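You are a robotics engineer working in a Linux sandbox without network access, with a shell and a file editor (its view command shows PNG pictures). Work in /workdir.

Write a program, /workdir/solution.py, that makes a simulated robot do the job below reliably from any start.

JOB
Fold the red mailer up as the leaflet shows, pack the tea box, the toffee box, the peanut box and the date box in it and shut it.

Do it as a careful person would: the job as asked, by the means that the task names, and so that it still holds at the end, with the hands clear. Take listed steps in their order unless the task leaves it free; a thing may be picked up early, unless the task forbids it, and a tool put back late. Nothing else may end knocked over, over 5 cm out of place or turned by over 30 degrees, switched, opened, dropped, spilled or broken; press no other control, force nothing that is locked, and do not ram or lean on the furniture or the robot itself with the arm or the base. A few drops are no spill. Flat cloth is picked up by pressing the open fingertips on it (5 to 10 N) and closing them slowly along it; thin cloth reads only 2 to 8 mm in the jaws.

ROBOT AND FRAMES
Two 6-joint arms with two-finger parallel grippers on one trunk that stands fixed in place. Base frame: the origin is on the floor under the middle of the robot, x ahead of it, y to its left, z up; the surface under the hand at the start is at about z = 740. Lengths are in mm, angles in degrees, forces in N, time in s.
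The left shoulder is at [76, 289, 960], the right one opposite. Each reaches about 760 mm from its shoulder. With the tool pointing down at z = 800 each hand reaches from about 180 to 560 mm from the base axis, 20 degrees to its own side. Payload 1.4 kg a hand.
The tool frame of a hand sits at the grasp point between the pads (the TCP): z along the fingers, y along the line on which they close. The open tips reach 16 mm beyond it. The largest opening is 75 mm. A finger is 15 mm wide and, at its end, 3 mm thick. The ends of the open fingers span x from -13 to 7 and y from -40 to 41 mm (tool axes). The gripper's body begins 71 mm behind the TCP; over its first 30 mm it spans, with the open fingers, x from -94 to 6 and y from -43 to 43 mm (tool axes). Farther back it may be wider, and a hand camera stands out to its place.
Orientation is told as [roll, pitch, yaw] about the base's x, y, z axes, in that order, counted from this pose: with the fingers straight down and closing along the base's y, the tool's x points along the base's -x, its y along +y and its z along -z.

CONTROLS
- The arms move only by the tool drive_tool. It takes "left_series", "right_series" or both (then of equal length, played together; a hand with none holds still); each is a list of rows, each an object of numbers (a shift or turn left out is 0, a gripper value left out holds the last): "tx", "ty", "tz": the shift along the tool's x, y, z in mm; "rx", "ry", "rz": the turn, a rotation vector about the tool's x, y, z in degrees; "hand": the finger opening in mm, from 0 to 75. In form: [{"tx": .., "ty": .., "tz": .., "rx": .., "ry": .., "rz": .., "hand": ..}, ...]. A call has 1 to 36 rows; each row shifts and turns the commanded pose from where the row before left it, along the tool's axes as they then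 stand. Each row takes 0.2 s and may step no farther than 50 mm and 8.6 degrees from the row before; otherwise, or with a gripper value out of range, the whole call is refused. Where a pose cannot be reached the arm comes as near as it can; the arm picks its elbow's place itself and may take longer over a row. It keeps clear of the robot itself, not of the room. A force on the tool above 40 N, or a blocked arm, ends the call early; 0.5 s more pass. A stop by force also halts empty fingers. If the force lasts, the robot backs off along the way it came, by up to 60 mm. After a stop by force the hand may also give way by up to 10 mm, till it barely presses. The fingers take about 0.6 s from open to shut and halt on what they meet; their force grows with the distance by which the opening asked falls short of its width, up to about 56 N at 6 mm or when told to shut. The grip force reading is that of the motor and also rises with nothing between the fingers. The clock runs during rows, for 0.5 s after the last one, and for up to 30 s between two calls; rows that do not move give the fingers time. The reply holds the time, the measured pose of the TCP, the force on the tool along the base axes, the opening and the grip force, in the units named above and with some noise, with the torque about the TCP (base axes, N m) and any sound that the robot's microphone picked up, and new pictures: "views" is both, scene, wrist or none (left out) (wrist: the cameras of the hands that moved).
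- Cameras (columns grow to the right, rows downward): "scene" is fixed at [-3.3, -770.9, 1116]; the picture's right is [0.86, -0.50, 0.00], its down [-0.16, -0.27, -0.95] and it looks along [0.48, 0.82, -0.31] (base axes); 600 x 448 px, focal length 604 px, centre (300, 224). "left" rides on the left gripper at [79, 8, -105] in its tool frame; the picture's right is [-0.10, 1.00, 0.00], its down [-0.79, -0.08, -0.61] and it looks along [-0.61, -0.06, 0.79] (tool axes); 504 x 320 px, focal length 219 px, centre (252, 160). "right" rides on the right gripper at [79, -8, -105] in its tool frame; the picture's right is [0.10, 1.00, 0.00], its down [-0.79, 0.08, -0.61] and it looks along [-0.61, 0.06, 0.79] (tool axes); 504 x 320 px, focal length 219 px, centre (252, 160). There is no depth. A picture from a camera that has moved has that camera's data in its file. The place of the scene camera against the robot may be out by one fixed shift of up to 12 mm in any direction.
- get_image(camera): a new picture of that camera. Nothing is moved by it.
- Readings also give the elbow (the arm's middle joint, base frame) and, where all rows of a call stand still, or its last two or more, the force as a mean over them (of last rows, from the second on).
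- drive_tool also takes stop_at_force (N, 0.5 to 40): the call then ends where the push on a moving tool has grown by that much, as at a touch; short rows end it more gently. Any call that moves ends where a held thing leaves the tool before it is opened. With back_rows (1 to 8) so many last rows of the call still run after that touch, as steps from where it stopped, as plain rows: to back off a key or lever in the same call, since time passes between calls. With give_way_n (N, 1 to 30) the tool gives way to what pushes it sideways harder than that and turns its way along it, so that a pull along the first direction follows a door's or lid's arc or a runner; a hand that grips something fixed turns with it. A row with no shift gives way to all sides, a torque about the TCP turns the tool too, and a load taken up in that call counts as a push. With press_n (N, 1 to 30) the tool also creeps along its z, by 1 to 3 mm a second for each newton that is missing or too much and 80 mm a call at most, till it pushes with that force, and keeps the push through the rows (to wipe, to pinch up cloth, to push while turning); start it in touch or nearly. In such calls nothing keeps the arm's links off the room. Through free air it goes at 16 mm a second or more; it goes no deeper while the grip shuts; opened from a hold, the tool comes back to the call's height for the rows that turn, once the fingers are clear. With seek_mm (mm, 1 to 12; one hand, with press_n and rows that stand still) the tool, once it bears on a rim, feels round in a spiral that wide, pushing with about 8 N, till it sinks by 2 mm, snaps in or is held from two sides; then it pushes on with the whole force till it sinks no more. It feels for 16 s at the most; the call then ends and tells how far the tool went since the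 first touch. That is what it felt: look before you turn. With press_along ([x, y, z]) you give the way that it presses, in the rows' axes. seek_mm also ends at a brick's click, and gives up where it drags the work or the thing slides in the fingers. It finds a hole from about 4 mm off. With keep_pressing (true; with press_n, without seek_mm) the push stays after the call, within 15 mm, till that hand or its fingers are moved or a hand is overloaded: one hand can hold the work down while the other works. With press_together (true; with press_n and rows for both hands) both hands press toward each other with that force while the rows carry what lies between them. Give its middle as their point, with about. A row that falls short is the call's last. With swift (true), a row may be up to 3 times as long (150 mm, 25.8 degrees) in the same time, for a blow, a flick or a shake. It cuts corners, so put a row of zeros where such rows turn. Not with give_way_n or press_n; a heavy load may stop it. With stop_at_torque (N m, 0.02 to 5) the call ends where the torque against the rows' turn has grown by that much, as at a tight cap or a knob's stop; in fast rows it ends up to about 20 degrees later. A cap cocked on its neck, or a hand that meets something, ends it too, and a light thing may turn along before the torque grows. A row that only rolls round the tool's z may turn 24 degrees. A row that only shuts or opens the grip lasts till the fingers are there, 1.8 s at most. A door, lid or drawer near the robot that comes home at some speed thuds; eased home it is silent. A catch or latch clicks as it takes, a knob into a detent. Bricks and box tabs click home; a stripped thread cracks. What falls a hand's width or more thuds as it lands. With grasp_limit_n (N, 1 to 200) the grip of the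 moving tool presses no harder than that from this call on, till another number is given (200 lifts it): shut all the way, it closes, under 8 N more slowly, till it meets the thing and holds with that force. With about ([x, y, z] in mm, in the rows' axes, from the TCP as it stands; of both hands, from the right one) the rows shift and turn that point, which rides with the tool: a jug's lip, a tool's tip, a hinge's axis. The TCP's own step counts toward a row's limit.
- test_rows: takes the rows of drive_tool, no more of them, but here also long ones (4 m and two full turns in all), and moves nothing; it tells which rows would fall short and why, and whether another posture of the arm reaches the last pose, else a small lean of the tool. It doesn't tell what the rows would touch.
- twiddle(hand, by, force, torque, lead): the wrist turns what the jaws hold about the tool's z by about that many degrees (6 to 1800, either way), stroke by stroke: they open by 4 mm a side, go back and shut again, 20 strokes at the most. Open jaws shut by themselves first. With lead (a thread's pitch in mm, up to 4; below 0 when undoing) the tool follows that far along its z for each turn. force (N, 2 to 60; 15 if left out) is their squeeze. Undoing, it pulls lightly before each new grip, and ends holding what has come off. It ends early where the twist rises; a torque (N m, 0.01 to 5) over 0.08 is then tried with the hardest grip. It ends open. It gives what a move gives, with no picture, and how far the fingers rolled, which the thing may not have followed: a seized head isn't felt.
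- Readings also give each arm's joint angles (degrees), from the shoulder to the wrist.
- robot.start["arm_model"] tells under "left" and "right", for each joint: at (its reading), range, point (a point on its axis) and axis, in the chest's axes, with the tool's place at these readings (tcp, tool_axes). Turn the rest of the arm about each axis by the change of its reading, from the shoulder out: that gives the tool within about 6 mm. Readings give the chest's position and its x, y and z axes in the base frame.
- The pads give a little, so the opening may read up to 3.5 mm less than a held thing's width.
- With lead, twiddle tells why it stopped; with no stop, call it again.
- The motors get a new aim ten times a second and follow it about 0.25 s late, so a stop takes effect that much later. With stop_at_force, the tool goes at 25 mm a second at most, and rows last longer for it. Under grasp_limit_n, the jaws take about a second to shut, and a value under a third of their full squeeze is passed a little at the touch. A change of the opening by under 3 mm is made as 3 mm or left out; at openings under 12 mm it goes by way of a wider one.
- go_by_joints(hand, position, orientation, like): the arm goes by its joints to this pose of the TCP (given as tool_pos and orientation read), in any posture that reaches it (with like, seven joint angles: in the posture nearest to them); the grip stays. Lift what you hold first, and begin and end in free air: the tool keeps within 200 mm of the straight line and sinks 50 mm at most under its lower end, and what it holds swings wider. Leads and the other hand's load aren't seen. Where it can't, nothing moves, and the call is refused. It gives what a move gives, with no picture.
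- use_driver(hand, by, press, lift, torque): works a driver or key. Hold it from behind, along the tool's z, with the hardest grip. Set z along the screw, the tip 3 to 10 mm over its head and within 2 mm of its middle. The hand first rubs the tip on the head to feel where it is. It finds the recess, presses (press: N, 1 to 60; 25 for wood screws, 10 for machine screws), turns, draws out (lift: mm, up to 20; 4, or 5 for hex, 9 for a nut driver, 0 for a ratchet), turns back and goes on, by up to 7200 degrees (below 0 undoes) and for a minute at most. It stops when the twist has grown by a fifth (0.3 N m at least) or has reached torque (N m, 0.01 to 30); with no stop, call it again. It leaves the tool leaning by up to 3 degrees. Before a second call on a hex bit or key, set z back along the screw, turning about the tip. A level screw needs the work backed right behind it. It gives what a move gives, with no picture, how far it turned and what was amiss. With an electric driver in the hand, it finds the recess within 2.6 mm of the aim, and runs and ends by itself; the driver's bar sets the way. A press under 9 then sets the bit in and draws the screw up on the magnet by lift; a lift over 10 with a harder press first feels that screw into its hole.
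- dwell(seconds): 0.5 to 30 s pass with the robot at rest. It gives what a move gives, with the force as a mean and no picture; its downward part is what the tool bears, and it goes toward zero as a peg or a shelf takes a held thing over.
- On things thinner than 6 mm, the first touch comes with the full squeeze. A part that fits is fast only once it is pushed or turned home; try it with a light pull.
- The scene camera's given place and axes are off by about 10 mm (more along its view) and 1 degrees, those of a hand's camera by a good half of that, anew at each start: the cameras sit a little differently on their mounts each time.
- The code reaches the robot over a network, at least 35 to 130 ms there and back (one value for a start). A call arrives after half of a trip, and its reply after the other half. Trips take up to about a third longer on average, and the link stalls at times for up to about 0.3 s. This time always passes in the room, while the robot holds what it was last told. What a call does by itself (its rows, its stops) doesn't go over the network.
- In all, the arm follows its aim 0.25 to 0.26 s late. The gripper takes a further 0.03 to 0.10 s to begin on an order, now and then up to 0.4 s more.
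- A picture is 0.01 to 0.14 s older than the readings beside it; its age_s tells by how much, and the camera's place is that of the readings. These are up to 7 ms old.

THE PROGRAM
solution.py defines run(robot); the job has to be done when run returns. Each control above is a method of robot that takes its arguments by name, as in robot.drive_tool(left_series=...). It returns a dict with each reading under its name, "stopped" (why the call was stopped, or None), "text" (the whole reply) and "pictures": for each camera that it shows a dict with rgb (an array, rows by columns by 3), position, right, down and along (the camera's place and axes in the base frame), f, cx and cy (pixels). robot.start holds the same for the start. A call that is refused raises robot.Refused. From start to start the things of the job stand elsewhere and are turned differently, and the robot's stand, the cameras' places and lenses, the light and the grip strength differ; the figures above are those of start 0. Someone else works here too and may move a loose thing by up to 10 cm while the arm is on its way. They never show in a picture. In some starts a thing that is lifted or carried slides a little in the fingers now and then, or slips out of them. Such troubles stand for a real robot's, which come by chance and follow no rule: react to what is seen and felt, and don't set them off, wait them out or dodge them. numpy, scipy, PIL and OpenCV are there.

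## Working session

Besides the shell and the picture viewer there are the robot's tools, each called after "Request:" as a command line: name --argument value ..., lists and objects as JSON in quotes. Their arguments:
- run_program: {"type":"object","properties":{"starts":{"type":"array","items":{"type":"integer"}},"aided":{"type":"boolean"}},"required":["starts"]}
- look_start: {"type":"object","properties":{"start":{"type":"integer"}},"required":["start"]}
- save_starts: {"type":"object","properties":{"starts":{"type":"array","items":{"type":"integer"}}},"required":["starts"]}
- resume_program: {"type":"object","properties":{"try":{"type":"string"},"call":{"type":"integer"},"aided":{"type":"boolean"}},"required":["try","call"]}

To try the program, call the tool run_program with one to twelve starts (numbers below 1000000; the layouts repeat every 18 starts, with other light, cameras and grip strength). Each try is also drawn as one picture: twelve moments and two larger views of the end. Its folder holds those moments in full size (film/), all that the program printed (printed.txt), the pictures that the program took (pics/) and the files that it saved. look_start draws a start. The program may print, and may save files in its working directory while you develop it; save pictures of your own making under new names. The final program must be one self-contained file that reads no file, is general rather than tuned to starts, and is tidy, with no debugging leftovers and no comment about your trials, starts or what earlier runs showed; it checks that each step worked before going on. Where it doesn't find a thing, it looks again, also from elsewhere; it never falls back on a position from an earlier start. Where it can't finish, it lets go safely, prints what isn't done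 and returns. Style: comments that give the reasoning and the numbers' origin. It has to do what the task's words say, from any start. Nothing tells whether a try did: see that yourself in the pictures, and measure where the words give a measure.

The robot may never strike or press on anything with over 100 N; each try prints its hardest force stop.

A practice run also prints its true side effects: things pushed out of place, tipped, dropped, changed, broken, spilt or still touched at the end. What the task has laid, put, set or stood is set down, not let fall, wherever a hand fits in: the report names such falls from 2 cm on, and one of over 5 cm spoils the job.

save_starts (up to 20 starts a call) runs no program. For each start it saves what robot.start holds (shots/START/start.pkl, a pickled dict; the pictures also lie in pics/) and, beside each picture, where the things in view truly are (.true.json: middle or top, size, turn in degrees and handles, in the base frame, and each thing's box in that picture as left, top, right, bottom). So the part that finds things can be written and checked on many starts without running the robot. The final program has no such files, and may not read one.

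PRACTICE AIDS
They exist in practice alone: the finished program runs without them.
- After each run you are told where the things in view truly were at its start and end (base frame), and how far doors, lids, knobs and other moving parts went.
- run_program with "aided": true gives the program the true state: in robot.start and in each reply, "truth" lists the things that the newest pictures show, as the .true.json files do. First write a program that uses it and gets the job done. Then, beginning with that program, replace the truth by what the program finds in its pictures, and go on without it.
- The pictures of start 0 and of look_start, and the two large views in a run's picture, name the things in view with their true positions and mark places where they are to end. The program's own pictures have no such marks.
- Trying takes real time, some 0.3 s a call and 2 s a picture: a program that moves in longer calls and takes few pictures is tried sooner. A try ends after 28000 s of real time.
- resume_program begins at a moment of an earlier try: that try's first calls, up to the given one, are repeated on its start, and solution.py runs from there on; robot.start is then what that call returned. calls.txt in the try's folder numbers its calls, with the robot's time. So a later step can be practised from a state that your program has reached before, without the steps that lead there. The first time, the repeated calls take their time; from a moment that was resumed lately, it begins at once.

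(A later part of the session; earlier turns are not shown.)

Request:
run_program --starts '[17,0,1,11]' --aided true

```text
start 17: the program ran to its end; ended at 247 s after 173 calls; force stops 0; side effects: none; picture: runs/046_start17/film.png
truly, at the start (base frame, mm): red mailer middle [432.0, 25.0, 741.0], turned -90.0 degrees; tea box middle [442.0, 459.0, 749.0], turned -10.0 degrees; red mailer inside top [436.0, 25.0, 743.0], turned -90.0 degrees; toffee box middle [561.0, 333.0, 749.0], turned 17.0 degrees; peanut box middle [483.0, -364.0, 749.0], turned -113.0 degrees; date box middle [665.0, -302.0, 749.0], turned 169.0 degrees; red mailer left front ear middle [352.0, 137.0, 741.0], turned to -0.0 degrees (shut 90.0, open 0.0); red mailer front wall middle [351.0, 25.0, 741.0], turned to 0.0 degrees (shut 90.0, open 0.0); red mailer left outer wall middle [433.0, 149.0, 741.0], turned to -0.0 degrees (shut 90.0, open 0.0); red mailer left wall top middle [433.0, 182.0, 741.0], turned to -0.0 degrees (shut 90.0, open 0.0); red mailer left inner wall middle [433.0, 215.0, 741.0], turned to -0.0 degrees (shut 90.0, open 0.0); red mailer left back ear middle [513.0, 137.0, 741.0], turned to 0.0 degrees (shut 90.0, open 0.0); red mailer right front ear middle [351.0, -88.0, 741.0], turned to -0.0 degrees (shut 90.0, open 0.0); red mailer back wall middle [514.0, 24.0, 741.0], turned to -0.0 degrees (shut 90.0, open 0.0); red mailer right outer wall middle [432.0, -99.0, 741.0], turned to -0.0 degrees (shut 90.0, open 0.0); red mailer left lid wing middle [595.0, 128.0, 741.0], turned to 0.0 degrees (shut 90.0, open 0.0)
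truly, at the end (base frame, mm): red mailer middle [432.0, 25.0, 741.0], turned -90.0 degrees; tea box middle [442.0, 459.0, 749.0], turned -10.0 degrees; red mailer inside top [436.0, 25.0, 743.0], turned -90.0 degrees; toffee box middle [561.0, 333.0, 749.0], turned 17.0 degrees; peanut box middle [483.0, -364.0, 749.0], turned -113.0 degrees; date box middle [665.0, -302.0, 749.0], turned 169.0 degrees; red mailer left inner wall middle [433.0, 215.0, 741.0], turned to -0.0 degrees (shut 90.0, open 0.0); red mailer left wall top middle [433.0, 182.0, 741.0], turned to -0.0 degrees (shut 90.0, open 0.0); red mailer right inner wall middle [432.0, -166.0, 741.0], turned to -0.0 degrees (shut 90.0, open 0.0); red mailer right wall top middle [432.0, -133.0, 741.0], turned to -0.0 degrees (shut 90.0, open 0.0); red mailer left outer wall middle [433.0, 149.0, 741.0], turned to -0.0 degrees (shut 90.0, open 0.0); red mailer right outer wall middle [432.0, -99.0, 741.0], turned to -0.0 degrees (shut 90.0, open 0.0); red mailer left front ear middle [352.0, 137.0, 741.0], turned to -0.0 degrees (shut 90.0, open 0.0); red mailer right front ear middle [351.0, -88.0, 741.0], turned to -0.0 degrees (shut 90.0, open 0.0); red mailer left back ear middle [513.0, 137.0, 741.0], turned to 0.0 degrees (shut 90.0, open 0.0); red mailer right back ear middle [512.0, -88.0, 741.0], turned to 0.0 degrees (shut 90.0, open 0.0)
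truly, parts that move: red mailer left front ear turns from 90 (shut) to 0 (open) degrees: -0 at the start, -0 to -0 on the way, -0 at the end; red mailer front wall turns from 90 (shut) to 0 (open) degrees: 0 at the start, 0 to 0 on the way, 0 at the end; red mailer left outer wall turns from 90 (shut) to 0 (open) degrees: -0 at the start, -0 to -0 on the way, -0 at the end; red mailer left wall top turns from 90 (shut) to 0 (open) degrees: -0 at the start, -0 to -0 on the way, -0 at the end; red mailer left inner wall turns from 90 (shut) to 0 (open) degrees: -0 at the start, -0 to -0 on the way, -0 at the end; red mailer left back ear turns from 90 (shut) to 0 (open) degrees: 0 at the start, 0 to 0 on the way, 0 at the end; red mailer right front ear turns from 90 (shut) to 0 (open) degrees: -0 at the start, -0 to -0 on the way, -0 at the end; red mailer back wall turns from 90 (shut) to 0 (open) degrees: -0 at the start, -0 to -0 on the way, -0 at the end

start 0: the program ran to its end; ended at 344 s after 225 calls; force stops 0; side effects: none; picture: runs/046_start0/film.png
truly, at the start (base frame, mm): red mailer middle [434.0, -33.0, 741.0], turned -116.0 degrees; tea box middle [622.0, 195.0, 749.0], turned 154.0 degrees; red mailer inside top [438.0, -34.0, 743.0], turned -116.0 degrees; toffee box middle [391.0, 245.0, 749.0], turned -84.0 degrees; peanut box middle [538.0, -379.0, 749.0], turned 90.0 degrees; date box middle [623.0, -273.0, 749.0], turned -30.0 degrees; red mailer front wall middle [361.0, 4.0, 741.0], turned to 0.0 degrees (shut 90.0, open 0.0); red mailer left front ear middle [412.0, 104.0, 741.0], turned to -0.0 degrees (shut 90.0, open 0.0); red mailer right front ear middle [312.0, -98.0, 741.0], turned to -0.0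 degrees (shut 90.0, open 0.0); red mailer left outer wall middle [489.0, 78.0, 741.0], turned to -0.0 degrees (shut 90.0, open 0.0); red mailer right wall top middle [364.0, -174.0, 741.0], turned to -0.0 degrees (shut 90.0, open 0.0); red mailer right outer wall middle [379.0, -144.0, 741.0], turned to -0.0 degrees (shut 90.0, open 0.0); red mailer right inner wall middle [349.0, -204.0, 741.0], turned to -0.0 degrees (shut 90.0, open 0.0); red mailer left wall top middle [504.0, 109.0, 741.0], turned to -0.0 degrees (shut 90.0, open 0.0); red mailer left inner wall middle [519.0, 138.0, 741.0], turned to -0.0 degrees (shut 90.0, open 0.0); red mailer right back ear middle [456.0, -169.0, 741.0], turned to 0.0 degrees (shut 90.0, open 0.0)
truly, at the end (base frame, mm): red mailer middle [434.0, -33.0, 741.0], turned -116.0 degrees; tea box middle [624.0, 194.0, 749.0], turned 154.0 degrees; red mailer inside top [438.0, -34.0, 743.0], turned -116.0 degrees; toffee box middle [393.0, 349.0, 749.0], turned -90.0 degrees; peanut box middle [538.0, -379.0, 749.0], turned 90.0 degrees; date box middle [393.0, -344.0, 749.0], turned -90.0 degrees; red mailer right inner wall middle [349.0, -204.0, 741.0], turned to -0.0 degrees (shut 90.0, open 0.0); red mailer left inner wall middle [519.0, 138.0, 741.0], turned to -0.0 degrees (shut 90.0, open 0.0); red mailer right wall top middle [364.0, -174.0, 741.0], turned to -0.0 degrees (shut 90.0, open 0.0); red mailer left wall top middle [504.0, 109.0, 741.0], turned to -0.0 degrees (shut 90.0, open 0.0); red mailer right back ear middle [456.0, -169.0, 741.0], turned to 0.0 degrees (shut 90.0, open 0.0); red mailer left front ear middle [412.0, 104.0, 741.0], turned to -0.0 degrees (shut 90.0, open 0.0); red mailer right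 outer wall middle [379.0, -144.0, 741.0], turned to -0.0 degrees (shut 90.0, open 0.0); red mailer left outer wall middle [489.0, 78.0, 741.0], turned to -0.0 degrees (shut 90.0, open 0.0); red mailer right lid wing middle [533.0, -198.0, 741.0], turned to 0.0 degrees (shut 90.0, open 0.0); red mailer right front ear middle [312.0, -98.0, 741.0], turned to -0.0 degrees (shut 90.0, open 0.0)
truly, parts that move: red mailer front wall turns from 90 (shut) to 0 (open) degrees: 0 at the start, 0 to 0 on the way, 0 at the end; red mailer left front ear turns from 90 (shut) to 0 (open) degrees: -0 at the start, -0 to -0 on the way, -0 at the end; red mailer right front ear turns from 90 (shut) to 0 (open) degrees: -0 at the start, -0 to -0 on the way, -0 at the end; red mailer left outer wall turns from 90 (shut) to 0 (open) degrees: -0 at the start, -0 to -0 on the way, -0 at the end; red mailer right wall top turns from 90 (shut) to 0 (open) degrees: -0 at the start, -0 to -0 on the way, -0 at the end; red mailer right outer wall turns from 90 (shut) to 0 (open) degrees: -0 at the start, -0 to -0 on the way, -0 at the end; red mailer right inner wall turns from 90 (shut) to 0 (open) degrees: -0 at the start, -0 to -0 on the way, -0 at the end; red mailer left wall top turns from 90 (shut) to 0 (open) degrees: -0 at the start, -0 to -0 on the way, -0 at the end

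start 1: the program ran to its end; ended at 374 s after 235 calls; force stops 0; side effects: none; picture: runs/046_start1/film.png
truly, at the start (base frame, mm): red mailer middle [469.0, 4.0, 741.0], turned 43.0 degrees; tea box middle [638.0, 319.0, 749.0], turned -48.0 degrees; red mailer inside top [466.0, 7.0, 743.0], turned 43.0 degrees; toffee box middle [456.0, 323.0, 749.0], turned 57.0 degrees; peanut box middle [606.0, -313.0, 749.0], turned 139.0 degrees; date box middle [466.0, -256.0, 749.0], turned -109.0 degrees; red mailer left inner wall middle [329.0, -125.0, 741.0], turned to -0.0 degrees (shut 90.0, open 0.0); red mailer left wall top middle [353.0, -103.0, 741.0], turned to -0.0 degrees (shut 90.0, open 0.0); red mailer left outer wall middle [378.0, -80.0, 741.0], turned to -0.0 degrees (shut 90.0, open 0.0); red mailer left back ear middle [332.0, -13.0, 741.0], turned to 0.0 degrees (shut 90.0, open 0.0); red mailer left front ear middle [441.0, -132.0, 741.0], turned to -0.0 degrees (shut 90.0, open 0.0); red mailer left lid wing middle [282.0, 53.0, 741.0], turned to 0.0 degrees (shut 90.0, open 0.0); red mailer back wall middle [413.0, 64.0, 741.0], turned to -0.0 degrees (shut 90.0, open 0.0); red mailer front wall middle [525.0, -56.0, 741.0], turned to 0.0 degrees (shut 90.0, open 0.0); red mailer lid middle [359.0, 123.0, 741.0], turned to -0.0 degrees (shut 90.0, open 0.0); red mailer tuck flap middle [307.0, 180.0, 741.0], turned to -0.0 degrees (shut 90.0, open 0.0)
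truly, at the end (base frame, mm): red mailer middle [419.0, -2.0, 741.0], turned -87.0 degrees; tea box middle [485.0, 353.0, 749.0], turned -90.0 degrees; red mailer inside top [423.0, -2.0, 743.0], turned -87.0 degrees; toffee box middle [406.0, 351.0, 749.0], turned 90.0 degrees; peanut box middle [495.0, -347.0, 749.0], turned 91.0 degrees; date box middle [411.0, -345.0, 749.0], turned -89.0 degrees; red mailer left inner wall middle [410.0, 189.0, 742.0], turned to -0.0 degrees (shut 90.0, open 0.0); red mailer left wall top middle [412.0, 156.0, 742.0], turned to 0.0 degrees (shut 90.0, open 0.0); red mailer right inner wall middle [427.0, -193.0, 742.0], turned to 0.0 degrees (shut 90.0, open 0.0); red mailer right wall top middle [426.0, -160.0, 742.0], turned to 0.0 degrees (shut 90.0, open 0.0); red mailer left outer wall middle [413.0, 122.0, 742.0], turned to 0.0 degrees (shut 90.0, open 0.0); red mailer right outer wall middle [424.0, -126.0, 742.0], turned to 0.0 degrees (shut 90.0, open 0.0); red mailer left front ear middle [333.0, 107.0, 742.0], turned to 0.0 degrees (shut 90.0, open 0.0); red mailer right front ear middle [343.0, -118.0, 742.0], turned to 0.0 degrees (shut 90.0, open 0.0); red mailer left back ear middle [494.0, 114.0, 742.0], turned to 0.0 degrees (shut 90.0, open 0.0); red mailer right back ear middle [504.0, -111.0, 742.0], turned to 0.1 degrees (shut 90.0, open 0.0)
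truly, parts that move: red mailer left inner wall turns from 90 (shut) to 0 (open) degrees: -0 at the start, -0 to -0 on the way, -0 at the end; red mailer left wall top turns from 90 (shut) to 0 (open) degrees: -0 at the start, -0 to -0 on the way, 0 at the end; red mailer left outer wall turns from 90 (shut) to 0 (open) degrees: -0 at the start, -0 to -0 on the way, 0 at the end; red mailer left back ear turns from 90 (shut) to 0 (open) degrees: 0 at the start, 0 to 0.1 on the way, 0 at the end; red mailer left front ear turns from 90 (shut) to 0 (open) degrees: -0 at the start, -0 to -0 on the way, 0 at the end; red mailer left lid wing turns from 90 (shut) to 0 (open) degrees: 0 at the start, 0 to 0.1 on the way, 0.1 at the end; red mailer back wall turns from 90 (shut) to 0 (open) degrees: -0 at the start, -0 to -0 on the way, 0 at the end; red mailer front wall turns from 90 (shut) to 0 (open) degrees: 0 at the start, 0 to 1 on the way, 0 at the end

start 11: the program ran to its end; ended at 132 s after 120 calls; force stops 0; side effects: none; picture: runs/046_start11/film.png
truly, at the start (base frame, mm): red mailer middle [482.0, -96.0, 741.0], turned -99.0 degrees; tea box middle [613.0, 77.0, 749.0], turned 170.0 degrees; red mailer inside top [486.0, -97.0, 743.0], turned -99.0 degrees; toffee box middle [579.0, 267.0, 749.0], turned 152.0 degrees; peanut box middle [468.0, -405.0, 749.0], turned 161.0 degrees; date box middle [683.0, -311.0, 749.0], turned -23.0 degrees; red mailer right front ear middle [384.0, -194.0, 741.0], turned to -0.0 degrees (shut 90.0, open 0.0); red mailer right inner wall middle [451.0, -285.0, 741.0], turned to -0.0 degrees (shut 90.0, open 0.0); red mailer right wall top middle [456.0, -252.0, 741.0], turned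 to -0.0 degrees (shut 90.0, open 0.0); red mailer right outer wall middle [462.0, -219.0, 741.0], turned to -0.0 degrees (shut 90.0, open 0.0); red mailer front wall middle [402.0, -83.0, 741.0], turned to 0.0 degrees (shut 90.0, open 0.0); red mailer right back ear middle [543.0, -220.0, 741.0], turned to 0.0 degrees (shut 90.0, open 0.0); red mailer back wall middle [563.0, -110.0, 741.0], turned to -0.0 degrees (shut 90.0, open 0.0); red mailer right lid wing middle [625.0, -226.0, 741.0], turned to 0.0 degrees (shut 90.0, open 0.0); red mailer left front ear middle [421.0, 28.0, 741.0], turned to -0.0 degrees (shut 90.0, open 0.0); red mailer lid middle [642.0, -123.0, 741.0], turned to -0.0 degrees (shut 90.0, open 0.0)
truly, at the end (base frame, mm): red mailer middle [482.0, -96.0, 741.0], turned -99.0 degrees; tea box middle [613.0, 77.0, 749.0], turned 170.0 degrees; red mailer inside top [486.0, -97.0, 743.0], turned -99.0 degrees; toffee box middle [579.0, 267.0, 749.0], turned 152.0 degrees; peanut box middle [468.0, -405.0, 749.0], turned 161.0 degrees; date box middle [683.0, -311.0, 749.0], turned -23.0 degrees; red mailer left wall top middle [508.0, 59.0, 741.0], turned to -0.0 degrees (shut 90.0, open 0.0); red mailer left inner wall middle [513.0, 92.0, 741.0], turned to -0.0 degrees (shut 90.0, open 0.0); red mailer left outer wall middle [502.0, 26.0, 741.0], turned to -0.0 degrees (shut 90.0, open 0.0); red mailer right inner wall middle [451.0, -285.0, 741.0], turned to -0.0 degrees (shut 90.0, open 0.0); red mailer right wall top middle [456.0, -252.0, 741.0], turned to -0.0 degrees (shut 90.0, open 0.0); red mailer right front ear middle [384.0, -194.0, 741.0], turned to -0.0 degrees (shut 90.0, open 0.0); red mailer left front ear middle [421.0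, 28.0, 741.0], turned to -0.0 degrees (shut 90.0, open 0.0); red mailer right outer wall middle [462.0, -219.0, 741.0], turned to -0.0 degrees (shut 90.0, open 0.0); red mailer left back ear middle [580.0, 1.0, 741.0], turned to 0.0 degrees (shut 90.0, open 0.0); red mailer right back ear middle [543.0, -220.0, 741.0], turned to 0.0 degrees (shut 90.0, open 0.0)
truly, parts that move: red mailer right front ear turns from 90 (shut) to 0 (open) degrees: -0 at the start, -0 to -0 on the way, -0 at the end; red mailer right inner wall turns from 90 (shut) to 0 (open) degrees: -0 at the start, -0 to -0 on the way, -0 at the end; red mailer right wall top turns from 90 (shut) to 0 (open) degrees: -0 at the start, -0 to -0 on the way, -0 at the end; red mailer right outer wall turns from 90 (shut) to 0 (open) degrees: -0 at the start, -0 to -0 on the way, -0 at the end; red mailer front wall turns from 90 (shut) to 0 (open) degrees: 0 at the start, 0 to 0 on the way, 0 at the end; red mailer right back ear turns from 90 (shut) to 0 (open) degrees: 0 at the start, 0 to 0 on the way, 0 at the end; red mailer back wall turns from 90 (shut) to 0 (open) degrees: -0 at the start, -0 to -0 on the way, -0 at the end; red mailer right lid wing turns from 90 (shut) to 0 (open) degrees: 0 at the start, 0 to 0 on the way, 0 at the end
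```

```bash
cd /workdir && ./s -b
```

```text
### 046_start0 ftmatb#0 |survey (440,-32,-27) gauge(6,1,-1) misfit 0.67 |seen 17 tea True (630,196,63) d(2,-0,-0) z0 |seen 17 tof True (399,247,6) d(2,1,0) z0 |seen 17 pea True (545,-379,0) d(2,-1,1) z0 |seen 17 dat True (628,-275,59) d(-0,-3,-1) z0 mr#17 |seen 19 tof True (397,243,6) d(-0,-3,1) z0 |seen 28 tof True (398,346,0) d(-1,-4,1) z0 |seen 32 dat False (628,-275,59) d(45,11,-1) z0 |Looking for the date box again: the date box is lost from view |seen 43 dat True (580,-291,58) d(-3,-5,-1) z0 |seen 45 dat True (586,-285,61) d(2,1,1) z0 |seen 54 dat True (395,-345,-0) d(-3,-2,0) z0 |seen 58 tea False (630,196,63) d(1,1,-0) z0 |Looking for the tea box again: the tea box is lost from view |seen 69 tea False (480,0,0) d(-149,-195,-63) z0 |seen 73 tea True (628,193,62) d(-1,-2,-1) z0 |seen 77 tea False (628,193,62) d(-1,-2,-1) z0 |Looking for the tea box again: the tea box is lost from view |seen 88 tea False (480,0,0) d(-149,-195,-63) z0 |seen 92 tea True (629,193,62) d(-0,-2,-1) z0 |seen 96 tea False (629,193,62) d(-0,-2,-1) z0 |Looking for the tea box again: the tea box is lost from view |seen 107 tea False (480,0,0) d(-149,-195,-63) z0 |seen 111 tea True (629,193,63) d(0,-2,-0) z0 |seen 115 tea False (629,193,63) d(0,-2,-0) z0 |Looking for the tea box again: the tea box is lost from view |seen 126 tea False (480,0,0) d(-149,-195,-63) z0 |seen 130 tea True (629,193,63) d(0,-2,-1) z0 |seen 134 tea False (629,193,63) d(0,-2,-1) z0 |Looking for the tea box again: the tea box is lost from view |seen 145 tea False (480,0,0) d(-149,-195,-63) z0 |seen 149 tea True (628,193,63) d(-0,-2,-0) z0 |seen 153 tea False (628,193,63) d(-0,-2,-0) z0 |Looking for the tea box again: the tea box is lost from view |seen 164 tea False (480,0,0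) d(-149,-195,-63) z0 |seen 168 tea True (629,193,63) d(0,-2,0) z0 |seen 172 tea False (629,193,63) d(-1,-2,0) z0 |Looking for the tea box again: the tea box is lost from view |seen 183 tea False (480,0,0) d(-150,-195,-63) z0 |seen 187 tea True (630,192,64) d(0,-2,1) z0 |seen 191 tea False (630,192,64) d(0,-2,1) z0 |Looking for the tea box again: the tea box is lost from view |seen 202 tea False (480,0,0) d(-150,-195,-63) z0 |seen 206 tea True (630,192,64) d(-0,-3,0) z0 |seen 210 tea False (630,192,64) d(-0,-3,0) z0 |Looking for the tea box again: the tea box is lost from view |seen 221 tea False (480,0,0) d(-150,-195,-63) z0 |seen 225 tea True (630,193,64) d(-0,-2,1) z0 |Giving up: it didn't work in 12 tries. Not done: make room; lay the blank straight; calibrate the arms; lift the front wall; lift the back wall; stand == end #225 t344 cpu13
### 046_start1 ftmatb#0 |survey (460,-2,132) gauge(-9,-6,-1) misfit 0.72 |seen 17 tea False (480,0,0) d(-149,-313,-41) z0 |seen 21 tea False (480,0,0) d(-149,-313,-41) z0 |seen 25 tea False (480,0,0) d(-149,-313,-41) z0 |Trying to find the mailer and the boxes: the tea box isn't in view |survey (458,-0,132) gauge(-11,-4,-1) misfit 0.72 |seen 49 tea True (623,310,42) d(-3,-5,0) z0 |seen 49 tof True (447,318,-33) d(2,-1,0) z0 |seen 49 pea True (595,-321,48) d(0,-4,-0) z0 |seen 49 dat True (455,-262,-18) d(0,-2,2) z0 mr#49 |seen 51 tof True (449,316,-33) d(4,-3,0) z0 |seen 60 tof True (398,345,-0) d(3,-2,1) z0 |seen 62 dat True (454,-256,-19) d(-1,4,1) z0 |seen 71 dat True (399,-343,0) d(-1,6,-0) z0 |seen 73 pea True (594,-314,49) d(-1,3,0) z0 |seen 82 pea True (481,-346,-0) d(-3,5,-1) z0 |seen 86 tea False (623,310,42) d(64,-15,0) z0 |Looking for the tea box again: the tea box is lost from view |seen 97 tea False (480,0,0) d(-80,-325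,-41) z0 |seen 101 tea True (561,323,42) d(1,-2,1) z0 |seen 103 tea True (566,320,42) d(7,-5,1) z0 |seen 112 tea True (478,343,-1) d(4,-6,-1) z0 ltbs#112 |d(-2,0,0) s0.99 |d(-1,0,1) s0.98 |d(0,-0,1) s0.97 |d(0,-0,1) s0.98 |d(1,1,1) s0.99 |d(1,0,0) s0.98 cta#157 |survey (411,-1,2) gauge(-12,-2,-0) misfit 0.67 ltfw#187 |d(1,1,0) s0.98 FRO=1/2 |d(1,1,0) s0.98 FRO=0/0 |d(-0,0,-0) s0.98 FRO=-0/2 |Giving up: it didn't work in 3 tries. Not done: lift the front wall; lift the back wall; stand the back wall up; stand the front wall up; fold the rig == end #235 t374 cpu19
### 046_start11 ftmatb#0 |survey (494,-103,-10) gauge(12,-7,-1) misfit 0.48 |seen 17 tea True (627,69,80) d(2,-1,1) z0 |seen 17 tof False (480,0,0) d(-111,-260,-61) z0 |seen 21 tof True (594,268,-3) d(3,8,-64) z0 |seen 21 pea True (478,-412,70) d(-3,-0,-0) z0 |seen 21 dat False (480,0,0) d(-215,318,-66) z0 |seen 25 dat False (480,0,0) d(-215,318,-66) z0 |seen 29 dat False (480,0,0) d(-215,318,-66) z0 |Trying to find the mailer and the boxes: the date box isn't in view |survey (495,-101,-10) gauge(13,-5,-1) misfit 2.08 |seen 53 tea False (480,0,0) d(-146,-72,-79) z0 |seen 57 tea True (628,64,80) d(2,-7,1) z0 |seen 57 tof False (480,0,0) d(-112,-262,-61) z0 |seen 61 tof False (480,0,0) d(-112,-262,-61) z0 |seen 65 tof True (598,261,62) d(6,-0,2) z0 |seen 65 pea True (476,-409,70) d(-4,1,-0) z0 |seen 65 dat False (480,0,0) d(-216,316,-66) z0 |seen 69 dat False (480,0,0) d(-216,316,-66) z0 |seen 73 dat False (480,0,0) d(-216,316,-66) z0 |Trying to find the mailer and the boxes: the date box isn't in view |survey (494,-103,-10) gauge(12,-7,-1) misfit 1.02 |seen 97 tea True (626,68,75) d(1,-3,-4) z0 |seen 97 tof False (480,0,0) d(-111,-260,-61) z0 |seen 101 tof False (480,0,0) d(-111,-260,-61) z0 |seen 105 tof True (597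,260,62) d(6,-0,1) z0 |seen 105 pea True (477,-411,70) d(-3,0,-0) z0 |seen 105 dat False (480,0,0) d(-215,318,-66) z0 |seen 109 dat False (480,0,0) d(-215,318,-66) z0 |seen 113 dat False (480,0,0) d(-215,318,-66) z0 |Trying to find the mailer and the boxes: the date box isn't in view |Giving up: it didn't work in 3 tries. Not done: find the mailer and the boxes; make room; lay the blank straight; calibrate the arms; lift the front w == end #120 t132 cpu12
### 046_start17 ftmatb#0 |survey (434,21,-0) gauge(2,-4,-0) misfit 0.53 |seen 17 tea True (444,456,79) d(1,1,-1) z0 |seen 17 tof True (564,330,-74) d(2,1,-0) z0 |seen 17 pea True (484,-371,-23) d(-0,-3,0) z0 |seen 17 dat True (669,-308,73) d(3,-2,-6) z0 mr#17 |seen 19 dat False (669,-308,73) d(3,-2,-6) z0 |Looking for the date box again: the date box is no longer there |seen 30 dat True (665,-303,72) d(-1,3,-6) z0 |seen 32 dat False (665,-303,72) d(-1,3,-6) z0 |Looking for the date box again: the date box is no longer there |seen 43 dat True (666,-304,71) d(-0,2,-8) z0 |seen 45 dat False (666,-304,71) d(-0,2,-8) z0 |Looking for the date box again: the date box is no longer there |seen 56 dat True (664,-304,72) d(-2,2,-6) z0 |seen 58 dat False (664,-304,72) d(-2,2,-6) z0 |Looking for the date box again: the date box is no longer there |seen 69 dat True (665,-304,73) d(-2,2,-6) z0 |seen 71 dat False (665,-304,73) d(-2,2,-6) z0 |Looking for the date box again: the date box is no longer there |seen 82 dat True (666,-305,72) d(-1,1,-7) z0 |seen 84 dat False (666,-305,72) d(-1,1,-7) z0 |Looking for the date box again: the date box is no longer there |seen 95 dat True (665,-304,72) d(-2,2,-7) z0 |seen 97 dat False (665,-304,72) d(-2,2,-7) z0 |Looking for the date box again: the date box is no longer there |seen 108 dat True (664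,-304,72) d(-2,2,-7) z0 |seen 110 dat False (664,-304,72) d(-2,2,-7) z0 |Looking for the date box again: the date box is no longer there |seen 121 dat True (665,-304,72) d(-2,2,-7) z0 |seen 123 dat False (665,-304,72) d(-2,2,-7) z0 |Looking for the date box again: the date box is no longer there |seen 134 dat True (665,-303,71) d(-2,3,-8) z0 |seen 136 dat False (665,-303,71) d(-2,3,-8) z0 |Looking for the date box again: the date box is no longer there |seen 147 dat True (666,-304,-77) d(-0,2,25) z0 |seen 149 dat False (666,-304,-77) d(-0,2,25) z0 |Looking for the date box again: the date box is no longer there |seen 160 dat True (667,-303,-76) d(0,3,25) z0 |seen 162 dat False (667,-303,-76) d(0,3,25) z0 |Looking for the date box again: the date box is no longer there |seen 173 dat True (665,-304,71) d(-2,2,-8) z0 |Giving up: it didn't work in 12 tries. Not done: make room; lay the blank straight; calibrate the arms; lift the front wall; lift the back wall; stand == end #173 t246 cpu11
```

```bash
cd /workdir; ls; wc -l src/*; cat src/1_arm.py
```

```text
dev
dry
mk
o
p
pics
runs
s
shots
solution.py
src
start0
tmp
  353 src/1_arm.py
  108 src/2_shapes.py
  264 src/3_vision.py
  141 src/4_bench.py
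  207 src/5_boxes.py
  369 src/6_folds.py
  101 src/7_job.py
 1543 total
"""Fold the red mailer as its leaflet shows, pack the four small boxes in it and shut it.

The arms' readings are degrees off, while card has to be caught by a 3 mm edge. So the flat blank first serves as a
calibration target for both arms and all three cameras. From then on a hinged model of the mailer is fitted to the
pictures before and after every fold. One hand holds the work while the other folds; forces are made by aiming the
soft joints past the contact. Lengths are in mm, angles in degrees, forces in N.
"""
from functools import lru_cache

import cv2
import numpy as np
from scipy.spatial import ConvexHull

TABLE = 740.0                                   # height of the table top, from the task
SIGN = {'left': 1, 'right': -1}
OTHER = {'left': 'right', 'right': 'left'}
X, Y, Z = np.eye(3)


class Setback(Exception):
    """A step went wrong in a way that a fresh look and another try may mend."""


class GiveUp(Exception):
    """The job can't be finished."""


# ---------------------------------------------------------------------------------------------------------- frames

def vec(*numbers):
    return np.array(numbers, float)


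def unit(v):
    return v / np.linalg.norm(v, axis=-1, keepdims=True).clip(1e-9)


def sin(angle):
    return np.sin(np.radians(angle))


def cos(angle):
    return np.cos(np.radians(angle))


def atan2(y, x):
    return np.degrees(np.arctan2(y, x))


def wrap(angle, period=360):
    return (angle + period / 2) % period - period / 2


def heading(azimuth):
    return vec(cos(azimuth), sin(azimuth), 0)


def turn(vector):
    """The rotation matrix of a rotation vector."""
    return cv2.Rodrigues(np.radians(vector, dtype=float))[0]


def turn_vector(matrix):
    return np.degrees(cv2.Rodrigues(matrix[:3, :3].copy())[0].ravel())


def frame(rotation=np.eye(3), origin=(0, 0, 0)):
    matrix = np.eye(4)
    matrix[:3, :3], matrix[:3, 3] = rotation, origin
    return matrix


def inverse(matrix):
    return frame(matrix[:3, :3].T, -matrix[:3, 3] @ matrix[:3, :3])


def carry(matrix, points):
    return points @ matrix[:3, :3].T + matrix[:3, 3]


def about(point, vector, shift=0):
    """A turn about a point, followed by a shift."""
    rotation = turn(vector)
    return frame(rotation, point - rotation @ point + shift)


def on_table(x, y, yaw):
    return frame(turn(Z * yaw), (x, y, TABLE))


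def grid(*axes):
    return np.stack(np.meshgrid(*axes, indexing='ij'), -1).reshape(-1, len(axes)).astype(float)


def pointing(fingers, camera_side):
    """Tool axes with the fingers along one direction and the camera's side as near as can be to another."""
    z = unit(fingers)
    x = unit(camera_side - z * (camera_side @ z))
    return np.column_stack([x, np.cross(z, x), z])


def leaning(to_x, to_y, camera_azimuth):
    """Tool axes of a hand whose body leans by these angles toward +x and +y from its fingertips."""
    return pointing(-vec(sin(to_x) / cos(to_x), sin(to_y) / cos(to_y), 1), heading(camera_azimuth))


def reaching(azimuth, tilt):
    """Tool axes of a hand that points toward an azimuth, `tilt` off straight down, with the camera underneath."""
    return pointing(heading(azimuth) * sin(tilt) - Z * cos(tilt), -heading(azimuth))


FINGERTIPS = vec(2, 0, 16)                      # middle of the shut fingers' ends, in the tool frame


class Way:
    """A waypoint: the tool's point `tip` lies at `place`, with these tool axes, and pushes with `force`."""

    def __init__(self, place, axes, force=(0, 0, 0), tip=FINGERTIPS):
        self.place, self.axes, self.force, self.tip = vec(*place), axes, vec(*force), vec(*tip)

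    @property
    def tool(self):
        return frame(self.axes, self.place - self.axes @ self.tip)

    def by(self, x=0, y=0, z=0, force=(0, 0, 0)):
        return Way(self.place + (x, y, z), self.axes, force, self.tip)

    def carried(self, matrix):
        rotation = matrix[:3, :3]
        return Way(carry(matrix, self.place), rotation @ self.axes, rotation @ self.force, self.tip)

    def mirrored(self):
        flip = np.diag([1., -1, 1])
        return Way(flip @ self.place, flip @ self.axes @ flip, flip @ self.force, flip @ self.tip)


# ------------------------------------------------------------------------------------------------------------ arms

# Link lengths and joint ranges as in robot.start["arm_model"], without its third joint, which never moves.
UPPER_ARM, FOREARM, FOREARM_CRANK, WRIST, TOOL = 264.0, 252.24, 13.76, 74.0, vec(44, 0, 166.3)
JOINT_RANGE = np.array([[-148, -88, FOREARM_CRANK + 4, -88, 2, -118], [173, 118, 175, 88, 178, 118]])
# Measured from command against reading: stiffness in N mm per degree, and the lag that friction leaves.
STIFFNESS = np.radians([80, 80, 80, 10, 10, 10]) * 1000
FRICTION_LAG = vec(.13, .40, .22, .22, .26, .20)
# What can be wrong with an arm, as usual value and spread, from fits to pictures of a known shape: six joint zeros,
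# tilt and shift of the shoulder, turn and shift of the camera, and the sag of joints 2 to 5 in degrees per N m.
ARM_ERROR = np.r_[[0] * 6, 0, -1, [0] * 9, .07, .04, .3, .6]
ARM_SPREAD = np.r_[1, 1.5, 1.5, 3, 3, 3, .6, .6, 12, 6, 6, [.5] * 3, [4] * 3, .04, .06, .2, .4]
SCENE_SPREAD = vec(1, 1, 1, 10, 10, 15)         # the scene camera's turn and shift, from the task


def link_frames(hand, q):
    """The frames after each joint, and last the tool's, for joint angles q."""
    s = SIGN[hand]
    joints = ((-s * q[0] * Z, (60, 300 * s, 960)), (q[1] * Y, (20, 0, 0)), (q[2] * Y, (0, 0, UPPER_ARM)),
              (q[3] * Y, (-60, 0, 245)), (s * (90 - q[4]) * X, (0, 0, WRIST)), (-s * q[5] * Z, (0, 0, 0)),
              (0 * Z, TOOL))
    frames = [np.eye(4)]
    for vector, origin in joints:
        frames.append(frames[-1] @ frame(turn(vector), origin))
    return frames[1:]


def joint_angles(hand, tool):
    """Inverse of link_frames with the elbow up; beyond its reach the arm is stretched out."""
    s = SIGN[hand]
    wrist = carry(tool, -TOOL) - (60, 300 * s, 960)
    azimuth = atan2(wrist[1], wrist[0])
    axes = turn(-azimuth * Z) @ tool[:3, :3]
    swing, pitch = atan2(-axes[1, 2], np.hypot(axes[0, 2], axes[2, 2])), atan2(axes[0, 2], axes[2, 2]) % 360
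    roll = (turn(pitch * Y) @ turn(swing * X)).T @ axes
    out, up = np.hypot(*wrist[:2]) - 20 - WRIST * sin(pitch), wrist[2] - WRIST * cos(pitch)
    cosine = (out ** 2 + up ** 2 - UPPER_ARM ** 2 - FOREARM ** 2) / (2 * UPPER_ARM * FOREARM)
    bend = np.degrees(np.arccos(np.clip(cosine, -1, 1)))
    shoulder = atan2(out, up) - atan2(FOREARM * sin(bend), UPPER_ARM + FOREARM * cos(bend))
    elbow = bend + FOREARM_CRANK
    return vec(-s * azimuth, shoulder, elbow, pitch - shoulder - elbow, 90 - s * swing,
               -s * atan2(roll[1, 0], roll[0, 0]))


@lru_cache(None)
def hand_solids(hand, opening):
    """Corners of convex solids round the hand, in the tool frame, measured from pictures of the gripper."""
    sections = ((16, -3, 2.5), (-10, -23, 8), (-30, -43, 14.5), (-42, -63, 19), (-50, -92, 21), (-62, -92, 21))
    fingers = [np.vstack([grid((back, 7), s * (opening / 2 + vec(0, thick)), [z]) for z, back, thick in pair])
               for pair in zip(sections, sections[1:]) for s in (1, -1)]
    body, stalk = grid((-94, 7), (-43, 43), (-100, -62)), grid((-10, 80), (-12, 12), (-135, -112))
    return fingers + [body, stalk, grid((74, 104), 8 * SIGN[hand] + vec(-15, 15), (-133, -103))]


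class Arm:
    """One arm: its calibration, and what its motors were last told."""

    def __init__(self, hand, start):
        self.hand, self.error = hand, ARM_ERROR
        self.mount = inverse(self.told_tool(start)) @ told_camera(start['pictures'][hand])
        self.read(start)
        self.rest_at(self.motors)

    def told_tool(self, reply):
        roll, pitch, yaw = reply[self.hand + '_orientation']
        axes = turn(yaw * Z) @ turn(pitch * Y) @ turn(roll * X) @ np.diag([-1., 1, -1])
        return frame(axes, reply[self.hand + '_tool_pos'])

    def read(self, reply):
        self.motors = joint_angles(self.hand, self.told_tool(reply))
        self.opening = reply[self.hand + '_opening']

    def rest_at(self, motors):
        """Take these angles as the standing command, with no force in it."""
        self.aim, self.lead, self.goal = motors, np.zeros(6), self.way(motors)

    def true_of_told(self, q, error):
        """Where the shoulder truly is, and how far the joints truly are from their readings."""
        pitch, swing = q[1:4].sum(), q[4] - 90
        wrist = sin(pitch) * (.94 + .63 * cos(swing))           # torques of the links' own weights, N m
        elbow = wrist + .0182 * FOREARM * sin(q[1] + q[2] - FOREARM_CRANK)
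        torques = vec(elbow + .0283 * UPPER_ARM * sin(q[1]), elbow, wrist, .63 * cos(pitch) * sin(swing))
        shoulder = about(vec(60, 300 * SIGN[self.hand], 960), np.r_[error[6:8], 0], error[8:11])
        return shoulder, error[:6] + np.r_[0, error[17:] * torques, 0]

    def links(self, motors, error=None):
        shoulder, off = self.true_of_told(motors, self.error if error is None else error)
        return [shoulder @ link for link in link_frames(self.hand, motors + off)]

    def camera_mount(self, error):
        return self.mount @ frame(turn(error[11:14]), error[14:17])

    def way(self, motors, tip=FINGERTIPS):
        tool = self.links(motors)[-1]
        return Way(carry(tool, tip), tool[:3, :3], tip=tip)

    def motors_for(self, way):
        """The command that makes the tool take this pose and push with its force."""
        way = way.carried(inverse(self.true_of_told(self.motors, self.error)[0]))
        q = joint_angles(self.hand, way.tool)
        motors = q - self.true_of_told(q - self.error[:6], self.error)[1]
        if way.force.any():
            s = SIGN[self.hand]
            motors += [np.cross(link[:3, :3] @ axis, way.place - link[:3, 3]) @ way.force
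                       for link, axis in zip(link_frames(self.hand, q), (-s * Z, Y, Y, Y, -s * X, -s * Z))] / STIFFNESS
        return motors

    def leeway(self, way):
        """Degrees left to the nearest joint stop."""
        motors = self.motors_for(way)
        return min((motors - JOINT_RANGE[0]).min(), (JOINT_RANGE[1] - motors).min())

    def limbs(self, motors):
        """Centres of balls of 38 mm radius that cover the arm from the shoulder to the gripper's body."""
        links = self.links(motors)
        spans = ((1, (0, 0, 0), (0, 0, 264), 10), (2, (-55, 0, 0), (-60, 0, 245), 10), (3, (0, -15, 0), (0, 15, 0), 2),
                 (3, (-64, 0, 73), (0, 0, 73), 3), (5, (0, 0, 20), (0, 0, 50), 2))
        return np.vstack([carry(links[i], np.linspace(a, b, n)) for i, a, b, n in spans])

    def between(self, start, end, share):
        """The tip goes straight; the hand turns as its joints would, which is the way round that they allow."""
        if share >= 1:
            return end
        q = [joint_angles(self.hand, way.tool) for way in (start, end)]
        axes = link_frames(self.hand, q[0] + share * (q[1] - q[0]))[-1][:3, :3]
        return Way(start.place + share * (end.place - start.place), axes,
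                   start.force + share * (end.force - start.force), start.tip + share * (end.tip - start.tip))

    def step(self, start, end):
        """Shift and turn, in the tool's axes, from one command to the next."""
        change = inverse(link_frames(self.hand, start)[-1]) @ link_frames(self.hand, end)[-1]
        return np.r_[change[:3, 3], turn_vector(change)]

    def steps_to(self, way, count):
        """That many steps to a waypoint, each joint leading by its friction lag; also the new aim and lead."""
        steps, aim, lead = [], self.aim, self.lead
        for share in np.arange(1, count + 1) / count:
            new = self.motors_for(self.between(self.goal, way, share)).clip(JOINT_RANGE[0] + 1, JOINT_RANGE[1] - 1)
            new_lead = np.clip(lead + 2 * (new - aim), -FRICTION_LAG, FRICTION_LAG)
            steps.append(self.step(aim + lead, new + new_lead))
            aim, lead = new, new_lead
        return steps, aim, lead


class Rig:
    """The robot: both arms, moved together along waypoints in the base frame, and the cameras."""

    def __init__(self, robot):
        self.robot, self.clicks, self.scene_error = robot, 0, np.zeros(6)
        self.arms = {hand: Arm(hand, robot.start) for hand in SIGN}

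    def call(self, control, **arguments):
        reply = getattr(self.robot, control)(**arguments)
        self.clicks += 'click' in str(reply.get('heard'))
        for arm in self.arms.values():
            arm.read(reply)
        return reply

    def move(self, paths=None, grips=None, mm=40, degrees=6.5, wait=0, **options):
        """Both hands pass their n-th waypoints together, at most `mm` and `degrees` a row; then `wait` still rows."""
        def size(steps, shift, angle):
            return max(max(np.linalg.norm(s[:3]) / shift, np.linalg.norm(s[3:]) / angle) for s in steps)

        grips = grips or {}
        paths = {**{hand: [self.arms[hand].goal] for hand in grips}, **(paths or {})}
        steps = {hand: [] for hand in paths}
        for leg in range(max(map(len, paths.values()))):
            ways = {self.arms[hand]: path[min(leg, len(path) - 1)] for hand, path in paths.items()}
            count = 1 + int(size([arm.step(arm.aim, arm.motors_for(way)) for arm, way in ways.items()], mm, degrees))
            while True:
                plans = {arm: arm.steps_to(way, count) for arm, way in ways.items()}
                excess = max(size(plan[0], 49, 8.4) for plan in plans.values())     # just under drive_tool's limits
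                if excess <= 1:
                    break
                if count > 150:
                    raise Setback('no smooth way for the arm')
                count = 1 + int(count * excess)
            for arm, (new, arm.aim, arm.lead) in plans.items():
                arm.goal = ways[arm]
                steps[arm.hand] += new
        series = {hand + '_series': [dict(zip(('tx', 'ty', 'tz', 'rx', 'ry', 'rz'), map(float, step)),
                                          **({'hand': float(grips[hand])} if hand in grips else {}))
                                     for step in steps[hand] + [np.zeros(6)] * wait] for hand in paths}
        for first in range(0, max(map(len, series.values())), 36):
            try:
                reply = self.call('drive_tool', **{k: rows[first:first + 36] for k, rows in series.items()}, **options)
                trouble = reply['stopped'] or next((key for key in reply if 'out of reach' in key), None)
            except self.robot.Refused as refusal:
                trouble = f'refused: {refusal}'
            if trouble:
                for hand in paths:
                    self.arms[hand].rest_at(self.arms[hand].motors)
                raise Setback(trouble)

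    def dwell(self, seconds):
        self.call('dwell', seconds=seconds)

    def find_commands(self):
        """Rows are relative, and a stop leaves the command unknown. In free air it is the mean of the readings after
        coming to rest from two opposite sides."""
        readings = []
        for side in (1, -1):
            series = {}
            for hand, arm in self.arms.items():
                path = [arm.aim + arm.lead + side * off for off in (0, 1.5, 1.5, .8, .3, 0, 0)]
                series[hand + '_series'] = [dict(zip(('tx', 'ty', 'tz', 'rx', 'ry', 'rz'), map(float, arm.step(a, b))))
                                            for a, b in zip(path, path[1:])]
            self.call('drive_tool', **series)
            readings.append([arm.motors for arm in self.arms.values()])
        for arm, motors in zip(self.arms.values(), np.mean(readings, 0)):
            arm.rest_at(motors)

    def pictures(self, *cameras):
        return [Picture(self, name, self.robot.get_image(camera=name)['pictures'][name])
                for name in cameras or ('scene', 'left', 'right')]
```

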